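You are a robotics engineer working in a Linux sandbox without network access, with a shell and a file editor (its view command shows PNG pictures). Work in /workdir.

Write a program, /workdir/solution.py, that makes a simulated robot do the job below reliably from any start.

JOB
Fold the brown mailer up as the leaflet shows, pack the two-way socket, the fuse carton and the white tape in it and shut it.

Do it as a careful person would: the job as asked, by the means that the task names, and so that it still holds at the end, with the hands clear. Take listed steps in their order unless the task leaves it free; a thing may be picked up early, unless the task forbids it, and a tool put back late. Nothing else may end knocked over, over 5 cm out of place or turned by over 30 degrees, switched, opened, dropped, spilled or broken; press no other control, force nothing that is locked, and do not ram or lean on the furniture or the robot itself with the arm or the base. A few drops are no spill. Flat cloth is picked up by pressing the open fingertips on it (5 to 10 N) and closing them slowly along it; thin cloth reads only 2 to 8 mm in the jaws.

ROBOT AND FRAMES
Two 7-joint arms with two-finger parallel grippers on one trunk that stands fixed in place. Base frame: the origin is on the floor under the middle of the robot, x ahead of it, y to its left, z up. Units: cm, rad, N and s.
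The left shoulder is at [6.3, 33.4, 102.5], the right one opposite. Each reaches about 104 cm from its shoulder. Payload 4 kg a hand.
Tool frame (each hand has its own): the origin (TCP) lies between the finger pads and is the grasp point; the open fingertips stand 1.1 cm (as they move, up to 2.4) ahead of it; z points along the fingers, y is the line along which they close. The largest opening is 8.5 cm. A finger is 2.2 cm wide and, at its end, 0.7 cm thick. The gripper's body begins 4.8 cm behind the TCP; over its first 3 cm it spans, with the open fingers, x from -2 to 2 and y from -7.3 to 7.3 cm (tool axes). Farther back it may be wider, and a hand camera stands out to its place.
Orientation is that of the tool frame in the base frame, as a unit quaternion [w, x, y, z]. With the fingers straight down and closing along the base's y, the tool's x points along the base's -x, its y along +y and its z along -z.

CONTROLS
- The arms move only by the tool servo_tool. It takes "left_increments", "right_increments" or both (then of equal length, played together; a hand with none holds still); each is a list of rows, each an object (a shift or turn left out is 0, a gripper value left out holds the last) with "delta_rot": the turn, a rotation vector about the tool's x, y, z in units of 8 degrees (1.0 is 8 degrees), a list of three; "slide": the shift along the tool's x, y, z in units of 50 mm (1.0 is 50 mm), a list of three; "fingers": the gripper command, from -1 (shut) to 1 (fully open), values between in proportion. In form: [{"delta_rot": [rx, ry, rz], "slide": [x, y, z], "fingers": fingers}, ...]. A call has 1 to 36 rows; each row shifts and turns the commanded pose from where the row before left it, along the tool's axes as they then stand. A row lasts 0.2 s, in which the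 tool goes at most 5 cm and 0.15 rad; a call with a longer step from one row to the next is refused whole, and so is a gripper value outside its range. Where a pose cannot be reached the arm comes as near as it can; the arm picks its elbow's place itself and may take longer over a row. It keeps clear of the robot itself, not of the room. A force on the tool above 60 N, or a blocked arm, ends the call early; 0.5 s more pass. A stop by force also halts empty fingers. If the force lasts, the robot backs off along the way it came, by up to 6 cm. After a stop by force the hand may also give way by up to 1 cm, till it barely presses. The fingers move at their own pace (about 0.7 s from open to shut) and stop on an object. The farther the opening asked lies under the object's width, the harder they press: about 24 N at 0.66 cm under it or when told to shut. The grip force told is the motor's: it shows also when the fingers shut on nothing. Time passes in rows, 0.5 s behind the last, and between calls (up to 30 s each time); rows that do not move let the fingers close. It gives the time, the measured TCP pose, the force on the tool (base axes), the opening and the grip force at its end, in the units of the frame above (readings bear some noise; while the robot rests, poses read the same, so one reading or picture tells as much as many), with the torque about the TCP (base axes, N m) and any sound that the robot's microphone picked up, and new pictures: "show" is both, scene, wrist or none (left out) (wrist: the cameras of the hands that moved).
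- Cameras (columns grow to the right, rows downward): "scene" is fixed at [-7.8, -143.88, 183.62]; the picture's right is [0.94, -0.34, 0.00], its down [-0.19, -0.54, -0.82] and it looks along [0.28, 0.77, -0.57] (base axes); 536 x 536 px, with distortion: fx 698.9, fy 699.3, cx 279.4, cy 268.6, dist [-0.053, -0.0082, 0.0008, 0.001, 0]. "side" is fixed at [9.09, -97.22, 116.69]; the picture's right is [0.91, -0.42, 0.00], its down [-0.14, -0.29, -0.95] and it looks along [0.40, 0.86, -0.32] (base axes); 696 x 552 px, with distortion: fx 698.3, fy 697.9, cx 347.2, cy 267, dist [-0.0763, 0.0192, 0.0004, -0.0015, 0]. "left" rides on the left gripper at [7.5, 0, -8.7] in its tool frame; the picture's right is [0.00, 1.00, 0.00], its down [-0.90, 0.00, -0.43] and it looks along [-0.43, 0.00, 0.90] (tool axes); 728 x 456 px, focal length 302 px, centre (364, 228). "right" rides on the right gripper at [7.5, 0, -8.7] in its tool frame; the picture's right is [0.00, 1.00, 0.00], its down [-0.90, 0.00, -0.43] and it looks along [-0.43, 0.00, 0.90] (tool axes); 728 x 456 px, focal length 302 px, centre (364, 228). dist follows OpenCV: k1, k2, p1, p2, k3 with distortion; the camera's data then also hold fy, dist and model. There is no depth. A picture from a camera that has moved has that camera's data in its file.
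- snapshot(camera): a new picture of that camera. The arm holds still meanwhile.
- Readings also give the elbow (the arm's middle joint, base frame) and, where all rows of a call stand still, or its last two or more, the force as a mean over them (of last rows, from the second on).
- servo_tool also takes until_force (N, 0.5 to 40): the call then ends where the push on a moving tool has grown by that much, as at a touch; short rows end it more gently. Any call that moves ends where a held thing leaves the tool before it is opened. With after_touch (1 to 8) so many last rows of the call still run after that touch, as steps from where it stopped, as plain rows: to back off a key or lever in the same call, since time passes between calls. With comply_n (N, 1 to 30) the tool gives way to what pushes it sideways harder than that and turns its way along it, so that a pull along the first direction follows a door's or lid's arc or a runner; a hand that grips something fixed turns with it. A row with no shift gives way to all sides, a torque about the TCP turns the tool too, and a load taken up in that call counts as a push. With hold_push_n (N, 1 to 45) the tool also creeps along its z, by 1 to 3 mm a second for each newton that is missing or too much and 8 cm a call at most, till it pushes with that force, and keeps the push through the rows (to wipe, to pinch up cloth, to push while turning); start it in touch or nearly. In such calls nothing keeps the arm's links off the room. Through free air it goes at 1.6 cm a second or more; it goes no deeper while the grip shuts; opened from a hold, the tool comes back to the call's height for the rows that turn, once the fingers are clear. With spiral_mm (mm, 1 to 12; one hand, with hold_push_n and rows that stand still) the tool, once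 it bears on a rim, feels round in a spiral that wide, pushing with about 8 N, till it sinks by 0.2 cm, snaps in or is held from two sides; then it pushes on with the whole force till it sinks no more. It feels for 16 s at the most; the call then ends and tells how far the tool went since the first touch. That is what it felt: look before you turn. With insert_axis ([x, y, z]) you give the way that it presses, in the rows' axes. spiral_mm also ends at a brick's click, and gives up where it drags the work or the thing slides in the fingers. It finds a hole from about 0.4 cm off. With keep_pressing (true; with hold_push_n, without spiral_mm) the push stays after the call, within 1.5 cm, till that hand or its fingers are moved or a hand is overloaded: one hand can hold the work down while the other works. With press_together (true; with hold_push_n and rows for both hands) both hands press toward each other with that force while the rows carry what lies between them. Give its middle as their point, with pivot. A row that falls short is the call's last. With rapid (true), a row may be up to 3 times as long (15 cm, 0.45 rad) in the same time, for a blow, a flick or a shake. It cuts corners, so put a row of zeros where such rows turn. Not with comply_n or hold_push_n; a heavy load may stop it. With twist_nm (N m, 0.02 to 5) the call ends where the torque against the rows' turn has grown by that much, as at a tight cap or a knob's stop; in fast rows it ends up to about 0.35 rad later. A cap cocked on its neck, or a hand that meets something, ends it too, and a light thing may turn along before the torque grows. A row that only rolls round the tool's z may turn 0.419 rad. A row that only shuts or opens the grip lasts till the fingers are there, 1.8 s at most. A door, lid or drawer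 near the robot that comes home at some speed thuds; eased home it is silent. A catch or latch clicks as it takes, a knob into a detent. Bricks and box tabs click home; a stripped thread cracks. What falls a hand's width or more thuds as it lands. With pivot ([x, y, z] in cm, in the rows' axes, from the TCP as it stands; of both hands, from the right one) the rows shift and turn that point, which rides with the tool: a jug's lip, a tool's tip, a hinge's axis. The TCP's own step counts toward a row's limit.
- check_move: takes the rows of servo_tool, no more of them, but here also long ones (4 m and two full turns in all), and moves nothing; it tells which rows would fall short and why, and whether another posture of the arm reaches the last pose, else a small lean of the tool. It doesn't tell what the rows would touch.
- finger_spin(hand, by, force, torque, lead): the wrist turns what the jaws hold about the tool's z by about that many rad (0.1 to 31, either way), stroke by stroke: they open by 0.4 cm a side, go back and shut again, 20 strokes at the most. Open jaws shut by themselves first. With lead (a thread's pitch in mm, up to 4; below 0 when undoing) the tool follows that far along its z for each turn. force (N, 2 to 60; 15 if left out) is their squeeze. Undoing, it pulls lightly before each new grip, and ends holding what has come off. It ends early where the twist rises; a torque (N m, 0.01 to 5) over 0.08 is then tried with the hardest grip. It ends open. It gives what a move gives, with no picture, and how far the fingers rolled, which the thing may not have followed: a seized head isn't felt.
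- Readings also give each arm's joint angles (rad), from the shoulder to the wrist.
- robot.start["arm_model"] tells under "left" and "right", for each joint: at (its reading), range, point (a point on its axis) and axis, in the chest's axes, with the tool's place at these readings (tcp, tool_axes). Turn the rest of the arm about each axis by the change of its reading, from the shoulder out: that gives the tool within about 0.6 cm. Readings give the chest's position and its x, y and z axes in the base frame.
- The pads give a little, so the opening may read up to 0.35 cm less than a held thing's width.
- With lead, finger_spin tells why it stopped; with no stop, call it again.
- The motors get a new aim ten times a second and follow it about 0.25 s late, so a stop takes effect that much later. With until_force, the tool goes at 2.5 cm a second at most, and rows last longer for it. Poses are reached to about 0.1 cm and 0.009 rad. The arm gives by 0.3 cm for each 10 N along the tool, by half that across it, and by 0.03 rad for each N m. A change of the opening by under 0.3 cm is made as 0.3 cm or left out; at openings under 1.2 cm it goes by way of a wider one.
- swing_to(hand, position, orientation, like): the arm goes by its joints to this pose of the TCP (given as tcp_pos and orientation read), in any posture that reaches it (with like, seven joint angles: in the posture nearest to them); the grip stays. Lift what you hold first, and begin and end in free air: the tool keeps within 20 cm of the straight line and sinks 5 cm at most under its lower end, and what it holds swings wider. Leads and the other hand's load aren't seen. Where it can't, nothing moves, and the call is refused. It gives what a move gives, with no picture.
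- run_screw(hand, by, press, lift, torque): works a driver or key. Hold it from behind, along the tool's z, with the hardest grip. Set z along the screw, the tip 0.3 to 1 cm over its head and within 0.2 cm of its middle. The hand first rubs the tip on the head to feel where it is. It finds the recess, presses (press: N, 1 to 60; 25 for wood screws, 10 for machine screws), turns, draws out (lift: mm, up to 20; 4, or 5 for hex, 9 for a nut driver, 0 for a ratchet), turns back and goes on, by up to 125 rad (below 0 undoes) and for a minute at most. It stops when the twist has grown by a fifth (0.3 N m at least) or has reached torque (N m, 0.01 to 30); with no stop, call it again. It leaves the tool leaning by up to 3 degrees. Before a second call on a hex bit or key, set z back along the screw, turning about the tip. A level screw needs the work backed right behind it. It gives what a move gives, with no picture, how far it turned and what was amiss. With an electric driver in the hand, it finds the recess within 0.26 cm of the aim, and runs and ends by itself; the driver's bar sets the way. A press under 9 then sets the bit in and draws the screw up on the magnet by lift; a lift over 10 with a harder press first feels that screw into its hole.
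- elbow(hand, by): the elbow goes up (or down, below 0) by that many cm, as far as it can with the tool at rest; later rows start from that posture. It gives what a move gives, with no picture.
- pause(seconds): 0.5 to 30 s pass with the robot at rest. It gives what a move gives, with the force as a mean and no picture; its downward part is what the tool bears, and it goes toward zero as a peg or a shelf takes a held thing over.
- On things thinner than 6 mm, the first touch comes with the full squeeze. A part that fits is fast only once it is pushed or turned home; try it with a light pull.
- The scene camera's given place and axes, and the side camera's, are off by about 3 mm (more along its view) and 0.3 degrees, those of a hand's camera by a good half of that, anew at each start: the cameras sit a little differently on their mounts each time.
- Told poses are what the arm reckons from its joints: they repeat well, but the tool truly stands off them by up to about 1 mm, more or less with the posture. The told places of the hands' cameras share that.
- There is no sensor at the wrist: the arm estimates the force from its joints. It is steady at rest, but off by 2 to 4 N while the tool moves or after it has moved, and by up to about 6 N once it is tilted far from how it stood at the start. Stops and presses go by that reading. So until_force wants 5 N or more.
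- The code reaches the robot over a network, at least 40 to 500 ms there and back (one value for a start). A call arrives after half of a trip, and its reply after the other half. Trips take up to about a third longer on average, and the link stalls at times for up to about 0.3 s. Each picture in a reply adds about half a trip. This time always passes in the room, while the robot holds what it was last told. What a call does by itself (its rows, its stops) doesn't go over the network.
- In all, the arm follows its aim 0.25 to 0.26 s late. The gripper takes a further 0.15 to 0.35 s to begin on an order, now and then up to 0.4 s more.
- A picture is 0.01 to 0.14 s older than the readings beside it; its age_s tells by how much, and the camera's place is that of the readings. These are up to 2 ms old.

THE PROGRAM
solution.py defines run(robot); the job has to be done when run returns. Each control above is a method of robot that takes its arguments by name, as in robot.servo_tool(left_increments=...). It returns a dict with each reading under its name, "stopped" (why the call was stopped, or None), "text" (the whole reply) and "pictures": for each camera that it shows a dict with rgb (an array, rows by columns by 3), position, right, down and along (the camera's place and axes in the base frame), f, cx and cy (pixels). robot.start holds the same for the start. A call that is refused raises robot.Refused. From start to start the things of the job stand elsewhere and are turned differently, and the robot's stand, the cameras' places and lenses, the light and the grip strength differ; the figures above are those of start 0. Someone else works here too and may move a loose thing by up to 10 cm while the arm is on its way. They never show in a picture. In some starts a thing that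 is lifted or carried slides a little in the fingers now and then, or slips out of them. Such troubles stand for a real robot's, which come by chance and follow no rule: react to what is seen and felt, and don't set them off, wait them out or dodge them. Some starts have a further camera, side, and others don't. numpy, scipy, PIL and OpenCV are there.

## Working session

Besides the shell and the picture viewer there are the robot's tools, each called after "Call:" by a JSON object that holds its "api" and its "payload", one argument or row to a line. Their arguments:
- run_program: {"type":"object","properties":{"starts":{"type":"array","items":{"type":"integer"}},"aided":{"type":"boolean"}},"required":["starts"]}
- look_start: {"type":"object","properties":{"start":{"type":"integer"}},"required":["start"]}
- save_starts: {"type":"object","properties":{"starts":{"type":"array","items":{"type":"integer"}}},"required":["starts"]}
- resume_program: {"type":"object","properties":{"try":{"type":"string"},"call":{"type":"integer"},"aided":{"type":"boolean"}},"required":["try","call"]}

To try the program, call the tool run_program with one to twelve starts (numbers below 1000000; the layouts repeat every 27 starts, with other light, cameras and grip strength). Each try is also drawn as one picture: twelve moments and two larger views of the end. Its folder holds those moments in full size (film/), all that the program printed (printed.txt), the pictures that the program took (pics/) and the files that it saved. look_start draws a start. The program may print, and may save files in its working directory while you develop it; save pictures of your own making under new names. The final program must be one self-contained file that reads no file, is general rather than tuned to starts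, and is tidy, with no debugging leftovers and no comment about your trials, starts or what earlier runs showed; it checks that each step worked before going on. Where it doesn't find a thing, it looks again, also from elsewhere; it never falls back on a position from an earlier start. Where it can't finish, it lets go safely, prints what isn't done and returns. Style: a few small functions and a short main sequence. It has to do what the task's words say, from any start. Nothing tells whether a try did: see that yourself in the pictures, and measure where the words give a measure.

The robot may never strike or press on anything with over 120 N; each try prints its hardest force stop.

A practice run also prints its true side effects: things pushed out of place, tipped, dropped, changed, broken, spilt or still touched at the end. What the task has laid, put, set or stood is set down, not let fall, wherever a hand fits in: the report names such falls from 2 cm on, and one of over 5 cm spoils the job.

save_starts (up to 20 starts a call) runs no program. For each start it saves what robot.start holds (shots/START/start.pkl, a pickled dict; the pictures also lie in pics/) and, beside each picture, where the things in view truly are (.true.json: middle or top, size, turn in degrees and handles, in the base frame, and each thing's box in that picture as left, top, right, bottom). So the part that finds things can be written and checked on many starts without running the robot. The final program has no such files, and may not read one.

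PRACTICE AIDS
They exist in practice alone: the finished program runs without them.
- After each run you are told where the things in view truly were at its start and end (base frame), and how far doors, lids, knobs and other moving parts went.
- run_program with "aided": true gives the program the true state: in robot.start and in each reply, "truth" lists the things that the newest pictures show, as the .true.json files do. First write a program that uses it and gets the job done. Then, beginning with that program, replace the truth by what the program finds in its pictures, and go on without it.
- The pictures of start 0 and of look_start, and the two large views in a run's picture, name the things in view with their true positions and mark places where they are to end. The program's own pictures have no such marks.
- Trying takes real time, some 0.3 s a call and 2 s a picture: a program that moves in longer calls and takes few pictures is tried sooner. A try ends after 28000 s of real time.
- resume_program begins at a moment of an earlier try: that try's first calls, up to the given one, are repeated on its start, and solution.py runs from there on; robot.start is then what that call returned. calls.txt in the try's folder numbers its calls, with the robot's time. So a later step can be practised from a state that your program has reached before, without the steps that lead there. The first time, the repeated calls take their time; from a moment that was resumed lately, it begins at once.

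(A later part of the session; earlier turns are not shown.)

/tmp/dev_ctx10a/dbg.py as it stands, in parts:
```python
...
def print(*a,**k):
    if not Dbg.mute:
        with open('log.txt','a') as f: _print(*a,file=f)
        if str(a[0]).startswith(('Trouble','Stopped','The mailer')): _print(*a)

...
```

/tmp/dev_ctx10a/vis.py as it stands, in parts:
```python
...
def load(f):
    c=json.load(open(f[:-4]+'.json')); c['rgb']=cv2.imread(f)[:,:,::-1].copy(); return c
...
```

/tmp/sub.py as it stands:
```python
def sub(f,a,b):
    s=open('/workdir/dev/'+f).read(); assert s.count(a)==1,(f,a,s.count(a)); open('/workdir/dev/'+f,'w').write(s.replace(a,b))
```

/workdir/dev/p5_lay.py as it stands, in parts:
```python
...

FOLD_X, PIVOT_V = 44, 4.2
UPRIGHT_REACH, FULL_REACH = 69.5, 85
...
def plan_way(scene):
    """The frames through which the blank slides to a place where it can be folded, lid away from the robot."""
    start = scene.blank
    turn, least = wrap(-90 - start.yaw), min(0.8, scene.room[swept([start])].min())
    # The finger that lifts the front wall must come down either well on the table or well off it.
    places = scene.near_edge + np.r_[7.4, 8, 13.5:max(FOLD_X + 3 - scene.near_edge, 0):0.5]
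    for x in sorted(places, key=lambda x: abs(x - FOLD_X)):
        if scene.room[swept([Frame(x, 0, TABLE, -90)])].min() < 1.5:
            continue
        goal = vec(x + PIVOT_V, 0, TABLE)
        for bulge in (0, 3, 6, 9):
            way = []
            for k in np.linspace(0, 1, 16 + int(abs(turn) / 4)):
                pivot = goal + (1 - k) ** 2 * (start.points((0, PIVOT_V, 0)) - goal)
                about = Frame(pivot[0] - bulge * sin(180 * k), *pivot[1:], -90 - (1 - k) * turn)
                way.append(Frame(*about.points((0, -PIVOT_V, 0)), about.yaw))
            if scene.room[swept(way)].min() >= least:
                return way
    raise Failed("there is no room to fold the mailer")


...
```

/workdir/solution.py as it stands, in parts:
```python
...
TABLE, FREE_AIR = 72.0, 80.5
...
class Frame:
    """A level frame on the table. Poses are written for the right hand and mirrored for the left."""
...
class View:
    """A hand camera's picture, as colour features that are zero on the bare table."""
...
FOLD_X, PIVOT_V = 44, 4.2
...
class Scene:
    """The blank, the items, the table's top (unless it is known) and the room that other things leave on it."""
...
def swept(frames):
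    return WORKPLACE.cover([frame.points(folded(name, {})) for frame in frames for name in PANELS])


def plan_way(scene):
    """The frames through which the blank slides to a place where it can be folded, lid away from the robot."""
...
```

View /tmp/m.png

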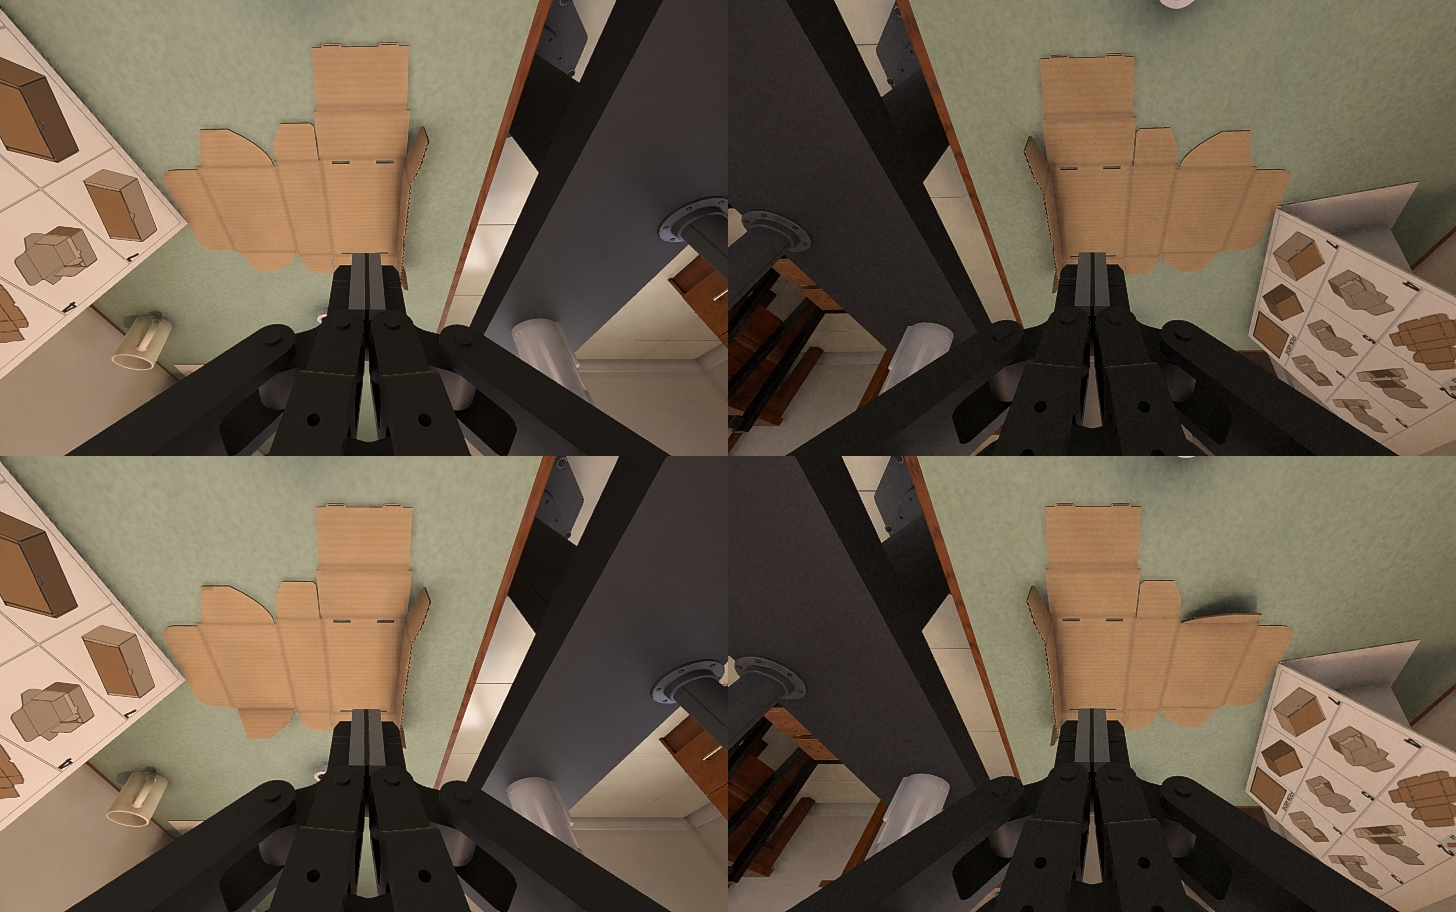

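```bash
cd /workdir; python3 - <<'E'
from PIL import Image
d='runs/075_start137/pics/'
crops=[('099_right',(140,150,240,260)),('101_left',(500,150,600,260)),('151_right',(140,150,240,260)),('152_left',(500,150,600,260))]
W=Image.new('RGB',(400*4,440))
for i,(k,b) in enumerate(crops): W.paste(Image.open(d+k+'.png').crop(b).resize((400,440),Image.LANCZOS),(i*400,0))
W.save('/tmp/m.png')
n=['060_right','061_left','063_right','064_left']
ims=[Image.open(f'{d}{k}.png') for k in n]
W=Image.new('RGB',(728*2,456*2))
for i,m in enumerate(ims): W.paste(m,((i%2)*728,(i//2)*456))
W.save('/tmp/m2.png')
E
cat dev/sc100.py; cat runs/075_start137/pics/099_right.json
```

```text
import sys; sys.path.insert(0,'/workdir')
import json, numpy as np, cv2, importlib
import solution as S
from solution import *
np.set_printoptions(precision=2,suppress=True,linewidth=200)
def pic(p):
    c=json.load(open(p+'.json')); c={k:np.array(v) if isinstance(v,list) else v for k,v in c.items()}; c['rgb']=cv2.imread(p+'.png')[...,::-1]; return c
R='/workdir/runs/068_start100/pics/'
ims=[]
for names in (['090_right','091_left','093_right','094_left'],['113_right','114_left','116_right','117_left']):
    views=[View(pic(R+n),0.0) for n in names]
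    sc=Scene(views,None)
    print(sc.blank.origin, sc.blank.yaw, sc.near_edge, {k:v.origin for k,v in sc.items.items()})
    start=sc.blank
    print('least', sc.room[swept([start])].min())
    places = sc.near_edge + np.r_[7.4, 8, 13.5:max(FOLD_X + 3 - sc.near_edge, 0):0.5]
    print([(round(x,1), round(float(sc.room[swept([Frame(x,0,TABLE,-90)])].min()),2)) for x in places])
    im=np.zeros(sc.room.shape+(3,),np.uint8)
    im[sc.inside>0]=(60,100,60); im[swept([start])]=(60,120,180); im[sc.room==0]=(0,0,255)
    try:
        way=plan_way(sc); print('way', way[-1].origin, len(way)); m=swept(way); im[m&(im[...,2]<100)]=(150,100,100)
    except Failed as e: print(e)
    ims.append(cv2.resize(im[::-1,::-1],None,fx=2,fy=2,interpolation=0))
cv2.imwrite('/tmp/o.png',np.hstack(ims)); print(ims[0].shape)
{"position": [42.75, -31.04, 108.25], "right": [-0.9998, 0.0184, -0.003], "down": [0.0114, 0.725, 0.6888], "along": [0.0148, 0.6886, -0.725], "f": 302.5, "cx": 364.0, "cy": 228.0, "age_s": 0.079}
```

View /tmp/m.png

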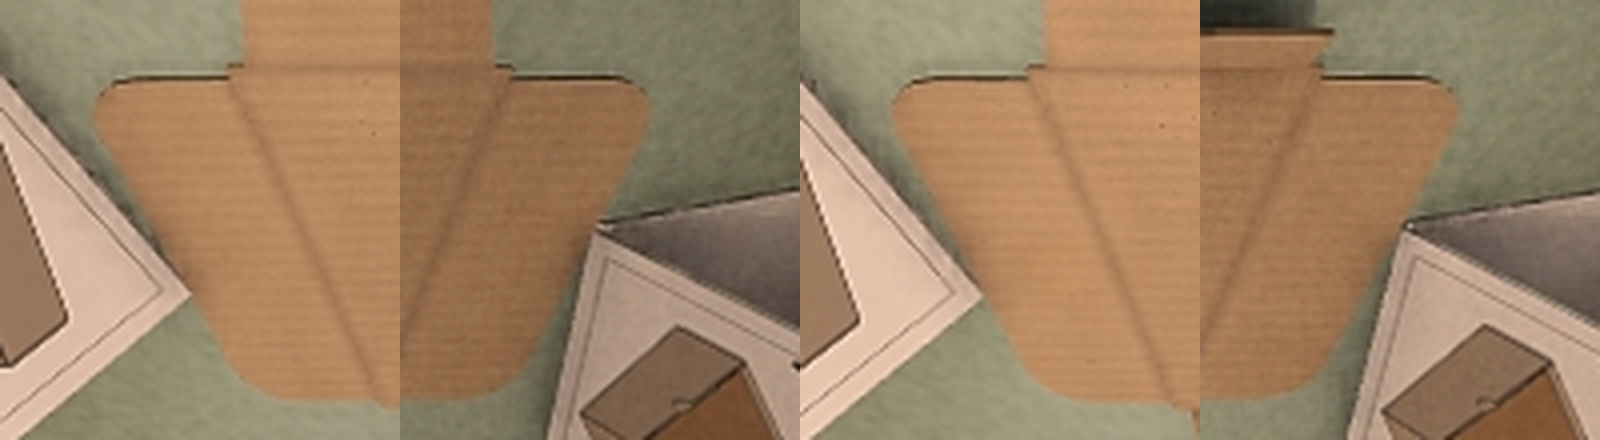

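View /tmp/m2.png

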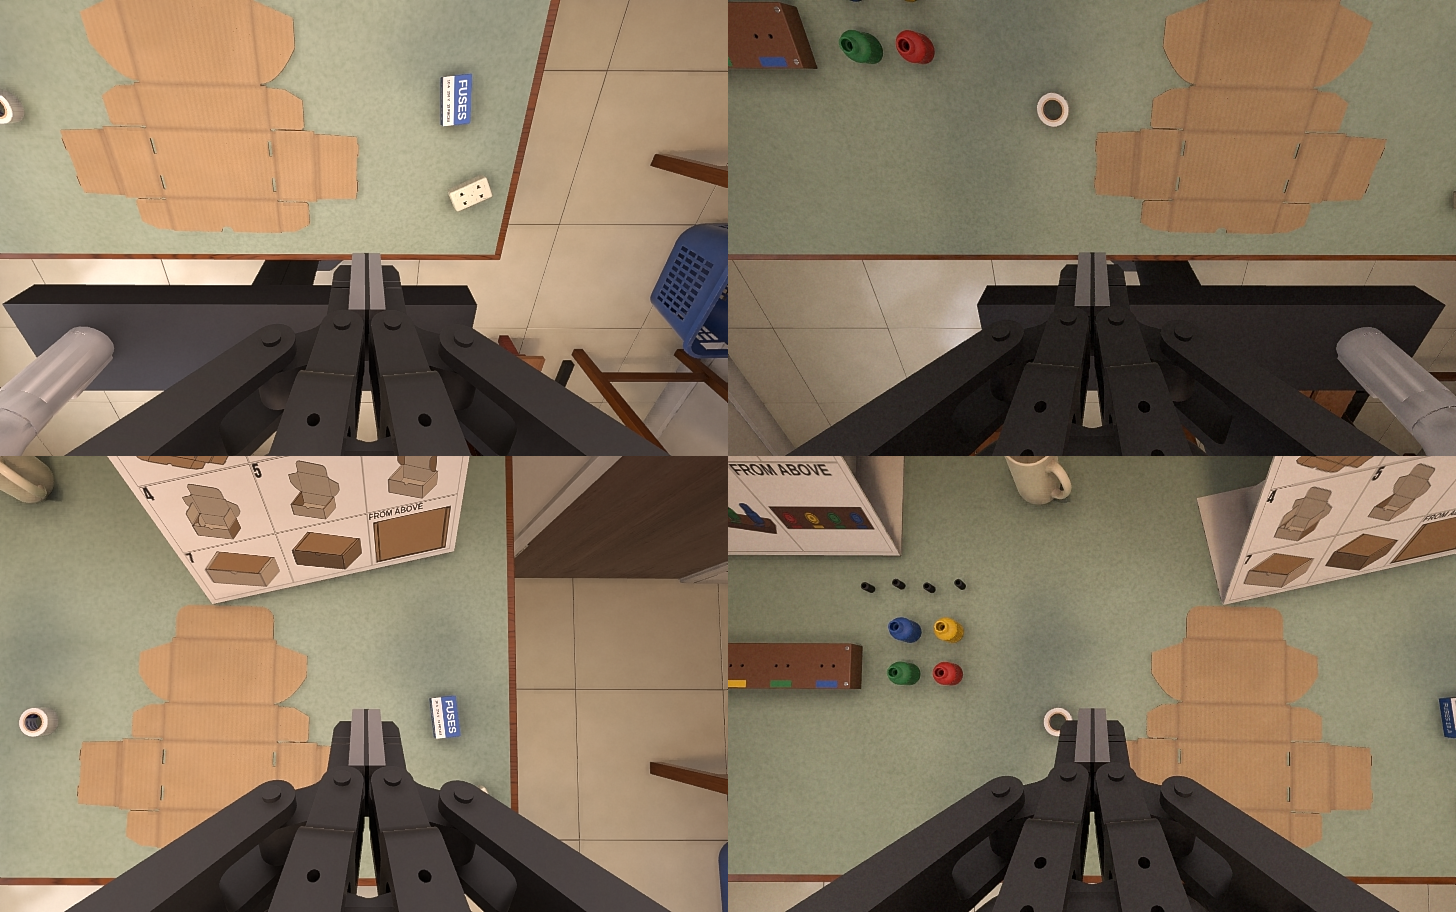

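```bash
cd /workdir; cat > dev/sc137.py <<'E'
import sys; sys.path.insert(0,'/workdir')
import json, numpy as np, cv2, glob, os
import solution as S
from solution import *
np.set_printoptions(precision=2,suppress=True,linewidth=200)
def pic(p):
    c=json.load(open(p+'.json')); c={k:np.array(v) if isinstance(v,list) else v for k,v in c.items()}; c['rgb']=cv2.imread(p+'.png')[...,::-1]; return c
R='/workdir/runs/075_start137/pics/'
ims=[]; inside=None
for names in (['007_right','008_left','010_right','011_left'],['035_right','036_left','038_right','039_left'],['060_right','061_left','063_right','064_left']):
    views=[View(pic(R+n),0.0) for n in names]
    sc=Scene(views,inside); inside=sc.inside
    print(sc.blank.origin, sc.blank.yaw, sc.near_edge)
    places = sc.near_edge + np.r_[7.4, 8, 13.5:max(FOLD_X + 3 - sc.near_edge, 0):0.5]
    print([(round(x,1), round(float(sc.room[swept([Frame(x,0,TABLE,-90)])].min()),2)) for x in places])
    im=np.zeros(sc.room.shape+(3,),np.uint8)
    im[sc.inside>0]=(60,100,60); im[swept([sc.blank])]=(60,120,180); im[sc.room==0]=(0,0,255)
    way=plan_way(sc); print('way', way[-1].origin, len(way)); m=swept(way); im[m&(im[...,2]<100)]=(150,100,100)
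    ims.append(cv2.resize(im[::-1,::-1][:, 70:240],None,fx=3,fy=3,interpolation=0))
cv2.imwrite('/tmp/o.png',np.hstack(ims))
E
python3 dev/sc137.py; ls shots | tr '\n' ' '; python3 - <<'E'
import json,glob
for f in sorted(glob.glob('/workdir/shots/2/pics/*.true.json'))[:4]:
    d=json.load(open(f)); 
    L=d if isinstance(d,list) else d.get('things',d)
    for t in L:
        if 'leaflet' in json.dumps(t): print(f[-25:],t)
E
```

```text
[ 42.15 -11.15  72.  ] -106.2 26.8
[(np.float64(34.2), 10.4), (np.float64(34.8), 9.6), (np.float64(40.3), 4.0), (np.float64(40.8), 3.6), (np.float64(41.3), 3.2), (np.float64(41.8), 2.8), (np.float64(42.3), 2.0), (np.float64(42.8), 1.6), (np.float64(43.3), 1.2), (np.float64(43.8), 0.8), (np.float64(44.3), 0.0), (np.float64(44.8), 0.0), (np.float64(45.3), 0.0), (np.float64(45.8), 0.0), (np.float64(46.3), 0.0), (np.float64(46.8), 0.0)]
way [42.8 -0.  72. ] 20
[ 42.2 -11.1  72. ] -106.2 26.8
[(np.float64(34.2), 10.4), (np.float64(34.8), 9.6), (np.float64(40.3), 4.0), (np.float64(40.8), 3.6), (np.float64(41.3), 3.2), (np.float64(41.8), 2.8), (np.float64(42.3), 2.0), (np.float64(42.8), 1.6), (np.float64(43.3), 1.2), (np.float64(43.8), 0.8), (np.float64(44.3), 0.0), (np.float64(44.8), 0.0), (np.float64(45.3), 0.0), (np.float64(45.8), 0.0), (np.float64(46.3), 0.0), (np.float64(46.8), 0.0)]
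way [42.8 -0.  72. ] 20
[43.25  0.4  72.  ] -91.2 26.8
[(np.float64(34.2), 11.2), (np.float64(34.8), 10.4), (np.float64(40.3), 4.8), (np.float64(40.8), 4.4), (np.float64(41.3), 4.0), (np.float64(41.8), 3.6), (np.float64(42.3), 2.8), (np.float64(42.8), 2.4), (np.float64(43.3), 2.0), (np.float64(43.8), 1.6), (np.float64(44.3), 0.8), (np.float64(44.8), 0.4), (np.float64(45.3), 0.0), (np.float64(45.8), 0.0), (np.float64(46.3), 0.0), (np.float64(46.8), 0.0)]
way [43.8 -0.  72. ] 16
0 1 10 11 12 13 14 15 16 17 18 19 2 20 21 22 23 24 25 26 3 4 5 6 7 8 9 
```

View /tmp/o.png

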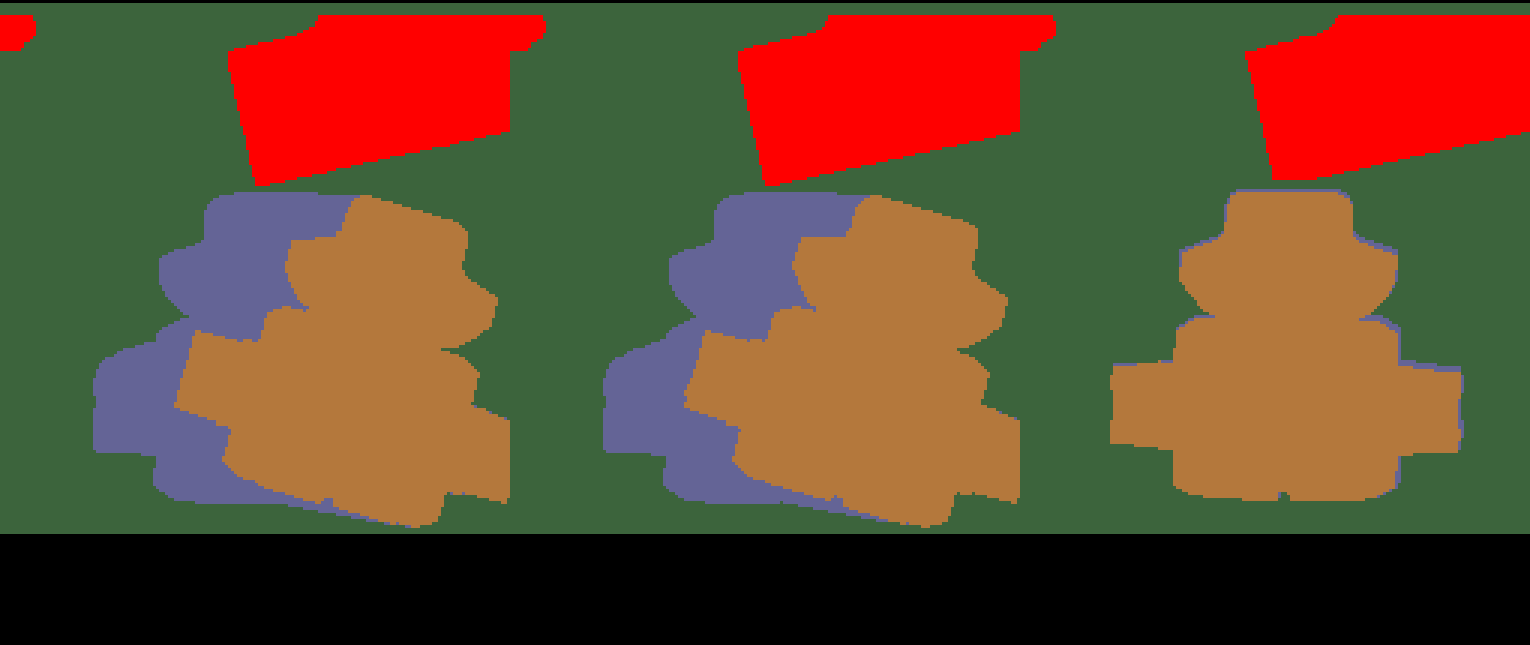

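```bash
cd /workdir; cat > dev/rooms.py <<'E'
import sys; sys.path.insert(0,'/workdir')
import json, numpy as np, cv2, glob, os, pickle
from solution import *
def pic(p):
    c=json.load(open(p+'.json')); c={k:np.array(v) if isinstance(v,list) else v for k,v in c.items()}; c['rgb']=cv2.imread(p+'.png')[...,::-1]; return c
cache='/tmp/scenes.pkl'
if not os.path.exists(cache):
    out={}
    for d in sorted(glob.glob('/workdir/runs/068_*')+glob.glob('/workdir/runs/069_*')+glob.glob('/workdir/runs/070_*')+glob.glob('/workdir/runs/075_*')):
        n=int(d.split('start')[1])
        if n in out: continue
        names=[p[:-4] for p in sorted(glob.glob(d+'/pics/*.png')) if '/000_' not in p][:4]
        try: out[n]=Scene([View(pic(p),0.0) for p in names],None)
        except Failed as e: print(n,e)
    pickle.dump(out,open(cache,'wb'))
out=pickle.load(open(cache,'rb'))
for n in sorted(out,key=lambda n:(n%27,n)):
    sc=out[n]
    r=lambda x: float(sc.room[swept([Frame(x,0,TABLE,-90)])].min())
    try: w=plan_way(sc); x=w[-1].origin[0]; s=f'x {x:.1f} room {r(x):.1f} sweep {sc.room[swept(w)].min():.1f} start {sc.room[swept(w[:1])].min():.1f}'
    except Failed as e: s=str(e)
    print(n%27,n,f'edge {sc.near_edge:.1f} room@min {r(sc.near_edge+13.5):.1f} room@44 {r(44):.1f} |',s)
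E
time python3 dev/rooms.py
```

```text
0 0 edge 21.2 room@min 4.8 room@44 0.0 | x 38.2 room 1.6 sweep 1.6 start 10.6
1 1 edge 31.6 room@min 4.6 room@44 5.7 | x 45.1 room 4.6 sweep 1.8 start 1.8
2 2 edge 26.4 room@min 4.0 room@44 0.0 | x 42.4 room 1.6 sweep 1.2 start 4.2
3 3 edge 22.0 room@min 4.8 room@44 0.0 | x 39.0 room 1.6 sweep 1.6 start 6.8
4 4 edge 36.4 room@min 4.8 room@44 10.8 | x 43.8 room 11.2 sweep 1.8 start 1.8
5 5 edge 36.4 room@min 5.8 room@44 11.8 | x 43.8 room 12.1 sweep 1.8 start 1.8
6 6 edge 21.2 room@min 11.2 room@44 2.0 | x 44.2 room 2.0 sweep 2.0 start 7.6
7 7 edge 31.2 room@min 8.4 room@44 9.2 | x 44.7 room 8.4 sweep 4.8 start 7.6
8 8 edge 36.4 room@min 6.0 room@44 12.0 | x 43.8 room 12.4 sweep 1.8 start 1.8
9 9 edge 31.2 room@min 2.6 room@44 3.4 | x 44.7 room 2.6 sweep 2.6 start 3.8
10 10 edge 21.6 room@min 9.2 room@44 0.4 | x 42.6 room 2.0 sweep 2.0 start 5.6
11 11 edge 31.2 room@min 8.8 room@44 9.6 | x 44.7 room 8.8 sweep 8.8 start 11.1
12 12 edge 21.6 room@min 14.0 room@44 5.2 | x 44.1 room 5.2 sweep 2.0 start 2.0
13 13 edge 36.8 room@min 7.7 room@44 14.1 | x 44.2 room 14.0 sweep 5.6 start 5.6
14 14 edge 36.4 room@min 12.4 room@44 18.4 | x 43.8 room 18.8 sweep 16.0 start 16.0
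15 15 edge 26.8 room@min 6.0 room@44 2.4 | x 43.8 room 2.8 sweep 2.4 start 4.0
16 16 edge 36.8 room@min 6.4 room@44 12.8 | x 44.2 room 12.8 sweep 1.8 start 1.8
17 17 edge 36.4 room@min 2.8 room@44 8.8 | x 43.8 room 9.2 sweep 6.4 start 6.6
18 18 edge 21.6 room@min 6.8 room@44 0.0 | x 40.6 room 1.6 sweep 1.6 start 3.4
19 19 edge 32.0 room@min 12.4 room@44 14.0 | x 45.5 room 12.4 sweep 9.6 start 9.8
20 20 edge 36.4 room@min 7.6 room@44 13.6 | x 43.8 room 14.0 sweep 8.4 start 8.4
21 21 edge 31.6 room@min 9.4 room@44 10.6 | x 45.1 room 9.4 sweep 9.2 start 11.6
22 22 edge 31.2 room@min 10.0 room@44 10.8 | x 44.7 room 10.0 sweep 9.7 start 12.5
23 23 edge 22.0 room@min 8.6 room@44 0.8 | x 43.0 room 2.0 sweep 1.7 start 3.9
24 24 edge 31.6 room@min 8.0 room@44 9.2 | x 45.1 room 8.0 sweep 4.0 start 4.0
25 25 edge 26.8 room@min 3.2 room@44 0.0 | x 41.8 room 2.0 sweep 1.6 start 8.0
26 26 edge 20.0 room@min 0.0 room@44 6.5 | x 44.0 room 6.5 sweep 1.8 start 1.8
real	0m1.506s
user	0m1.669s
sys	0m0.032s
```

```bash
cd /workdir; sed -i 's#/tmp/scenes.pkl#/tmp/scenes2.pkl#' dev/rooms.py; time python3 dev/rooms.py
```

```text
0 108 edge 21.2 room@min 4.8 room@44 0.0 | x 38.2 room 1.6 sweep 1.6 start 10.6
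0 135 edge 22.0 room@min 4.0 room@44 0.0 | x 38.0 room 1.6 sweep 1.6 start 10.4
1 109 edge 31.6 room@min 4.6 room@44 5.7 | x 45.1 room 4.6 sweep 1.8 start 1.8
1 136 edge 31.6 room@min 4.5 room@44 5.7 | x 45.1 room 4.5 sweep 1.8 start 1.8
2 110 edge 26.4 room@min 4.0 room@44 0.0 | x 42.4 room 1.6 sweep 1.2 start 4.4
2 137 edge 26.8 room@min 4.0 room@44 0.4 | x 42.8 room 1.6 sweep 1.2 start 4.3
3 111 edge 22.0 room@min 4.8 room@44 0.0 | x 39.0 room 1.6 sweep 1.6 start 6.8
3 138 edge 22.0 room@min 4.8 room@44 0.0 | x 39.0 room 1.6 sweep 1.6 start 7.2
4 112 edge 36.4 room@min 4.8 room@44 10.8 | x 43.8 room 11.2 sweep 1.8 start 1.8
4 139 edge 36.4 room@min 4.8 room@44 10.8 | x 43.8 room 11.2 sweep 1.7 start 1.8
5 113 edge 36.4 room@min 5.8 room@44 11.8 | x 43.8 room 12.2 sweep 1.8 start 1.8
5 140 edge 36.8 room@min 5.5 room@44 11.9 | x 44.2 room 11.8 sweep 1.8 start 1.8
6 114 edge 21.2 room@min 11.2 room@44 2.0 | x 44.2 room 2.0 sweep 2.0 start 7.6
6 141 edge 22.0 room@min 10.8 room@44 2.4 | x 44.0 room 2.4 sweep 2.4 start 7.3
7 115 edge 31.2 room@min 8.4 room@44 9.2 | x 44.7 room 8.4 sweep 4.8 start 7.6
7 142 edge 31.6 room@min 8.4 room@44 9.6 | x 45.1 room 8.4 sweep 5.2 start 8.0
8 116 edge 36.4 room@min 6.0 room@44 12.0 | x 43.8 room 12.4 sweep 1.8 start 1.8
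9 117 edge 31.2 room@min 2.6 room@44 3.4 | x 44.7 room 2.6 sweep 2.6 start 3.8
10 118 edge 21.6 room@min 9.2 room@44 0.4 | x 42.6 room 2.0 sweep 2.0 start 5.6
11 119 edge 31.6 room@min 8.2 room@44 9.4 | x 45.1 room 8.2 sweep 8.2 start 10.9
12 120 edge 21.6 room@min 14.0 room@44 5.2 | x 44.1 room 5.2 sweep 2.0 start 2.0
13 121 edge 36.8 room@min 7.7 room@44 14.1 | x 44.2 room 14.0 sweep 5.6 start 5.6
14 122 edge 36.4 room@min 12.4 room@44 18.4 | x 43.8 room 18.8 sweep 16.0 start 16.0
15 123 edge 26.8 room@min 6.0 room@44 2.4 | x 43.8 room 2.8 sweep 2.4 start 4.0
16 124 edge 36.8 room@min 6.4 room@44 12.8 | x 44.2 room 12.8 sweep 1.8 start 1.8
17 125 edge 36.4 room@min 2.8 room@44 8.8 | x 43.8 room 9.2 sweep 6.4 start 6.6
18 126 edge 21.6 room@min 6.8 room@44 0.0 | x 40.6 room 1.6 sweep 1.6 start 3.4
19 100 edge 31.6 room@min 12.8 room@44 14.0 | x 45.1 room 12.8 sweep 9.6 start 10.0
19 127 edge 31.6 room@min 12.4 room@44 13.6 | x 45.1 room 12.4 sweep 9.6 start 10.0
20 101 edge 36.4 room@min 7.2 room@44 13.2 | x 43.8 room 13.6 sweep 8.4 start 8.4
20 128 edge 36.4 room@min 7.6 room@44 13.6 | x 43.8 room 14.0 sweep 8.4 start 8.4
21 102 edge 31.6 room@min 9.6 room@44 10.8 | x 45.1 room 9.6 sweep 9.5 start 11.6
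21 129 edge 31.6 room@min 9.4 room@44 10.6 | x 45.1 room 9.4 sweep 9.2 start 11.6
22 103 edge 31.6 room@min 9.3 room@44 10.5 | x 45.1 room 9.3 sweep 9.3 start 12.0
22 130 edge 31.2 room@min 10.0 room@44 10.8 | x 44.7 room 10.0 sweep 9.7 start 12.5
23 104 edge 22.0 room@min 8.3 room@44 0.8 | x 43.0 room 1.7 sweep 1.6 start 4.2
23 131 edge 22.0 room@min 8.8 room@44 1.2 | x 43.5 room 1.6 sweep 1.6 start 4.3
24 105 edge 31.6 room@min 8.0 room@44 9.2 | x 45.1 room 8.0 sweep 4.0 start 4.0
24 132 edge 31.2 room@min 8.8 room@44 9.6 | x 44.7 room 8.8 sweep 3.9 start 3.9
25 106 edge 26.8 room@min 3.2 room@44 0.0 | x 41.8 room 2.0 sweep 1.6 start 8.0
25 133 edge 26.8 room@min 3.3 room@44 0.0 | x 41.8 room 2.0 sweep 2.0 start 7.6
26 107 edge 26.8 room@min 11.9 room@44 8.3 | x 43.8 room 8.6 sweep 8.6 start 12.1
26 134 edge 26.8 room@min 11.8 room@44 8.2 | x 43.8 room 8.6 sweep 8.6 start 12.0
real	1m53.890s
user	1m53.568s
sys	0m0.387s
```

```bash
cd /workdir; cp -r dev /tmp/dev_ctx11a; cp solution.py /tmp/solution_075.py; cat /tmp/sub.py; cd dev; python3 - <<'E'
import sys; sys.path.insert(0,'/tmp')
from sub import sub
sub('p5_lay.py','''    for x in sorted(places, key=lambda x: abs(x - FOLD_X)):
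        if scene.room[swept([Frame(x, 0, TABLE, -90)])].min() < 1.5:
            continue
''','''    room = {x: scene.room[swept([Frame(x, 0, TABLE, -90)])].min() for x in places}
    for x in sorted(places, key=lambda x: abs(x - FOLD_X) + 6 * max(LID_ROOM - room[x], 0)):
        if room[x] < LID_ROOM / 2:
            continue
''')
sub('p5_lay.py','FOLD_X, PIVOT_V = 44, 4.2','FOLD_X, PIVOT_V, LID_ROOM = 44, 4.2, 2.8')
E
cd ..; dev/final; python3 dev/rooms.py | awk '{ if ($13+0 < 4.5) print }'
```

```text
def sub(f,a,b):
    s=open('/workdir/dev/'+f).read(); assert s.count(a)==1,(f,a,s.count(a)); open('/workdir/dev/'+f,'w').write(s.replace(a,b))
0 108 edge 21.2 room@min 4.8 room@44 0.0 | x 36.7 room 2.8 sweep 2.8 start 10.6
0 135 edge 22.0 room@min 4.0 room@44 0.0 | x 37.0 room 2.8 sweep 2.8 start 10.4
2 110 edge 26.4 room@min 4.0 room@44 0.0 | x 41.4 room 2.8 sweep 2.0 start 4.4
2 137 edge 26.8 room@min 4.0 room@44 0.4 | x 41.8 room 2.8 sweep 2.0 start 4.3
3 111 edge 22.0 room@min 4.8 room@44 0.0 | x 37.5 room 2.8 sweep 2.8 start 6.8
3 138 edge 22.0 room@min 4.8 room@44 0.0 | x 37.5 room 2.8 sweep 2.8 start 7.2
6 114 edge 21.2 room@min 11.2 room@44 2.0 | x 43.2 room 2.8 sweep 2.8 start 7.6
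6 141 edge 22.0 room@min 10.8 room@44 2.4 | x 43.5 room 2.8 sweep 2.8 start 7.3
9 117 edge 31.2 room@min 2.6 room@44 3.4 | x 44.7 room 2.6 sweep 2.6 start 3.8
10 118 edge 21.6 room@min 9.2 room@44 0.4 | x 41.6 room 2.8 sweep 2.8 start 5.6
15 123 edge 26.8 room@min 6.0 room@44 2.4 | x 43.8 room 2.8 sweep 2.4 start 4.0
18 126 edge 21.6 room@min 6.8 room@44 0.0 | x 39.1 room 2.8 sweep 2.8 start 3.4
23 104 edge 22.0 room@min 8.3 room@44 0.8 | x 41.5 room 2.9 sweep 2.9 start 4.2
23 131 edge 22.0 room@min 8.8 room@44 1.2 | x 42.0 room 3.0 sweep 3.0 start 4.3
25 106 edge 26.8 room@min 3.2 room@44 0.0 | x 40.8 room 2.8 sweep 2.4 start 8.0
25 133 edge 26.8 room@min 3.3 room@44 0.0 | x 40.8 room 2.9 sweep 2.8 start 7.6
```

```bash
cd /workdir; dev/all; tail -3 solution.py
```

```text
    robot=Replay(robot); note(robot.start)
    try: _run(robot)
    except SystemExit: pass
```

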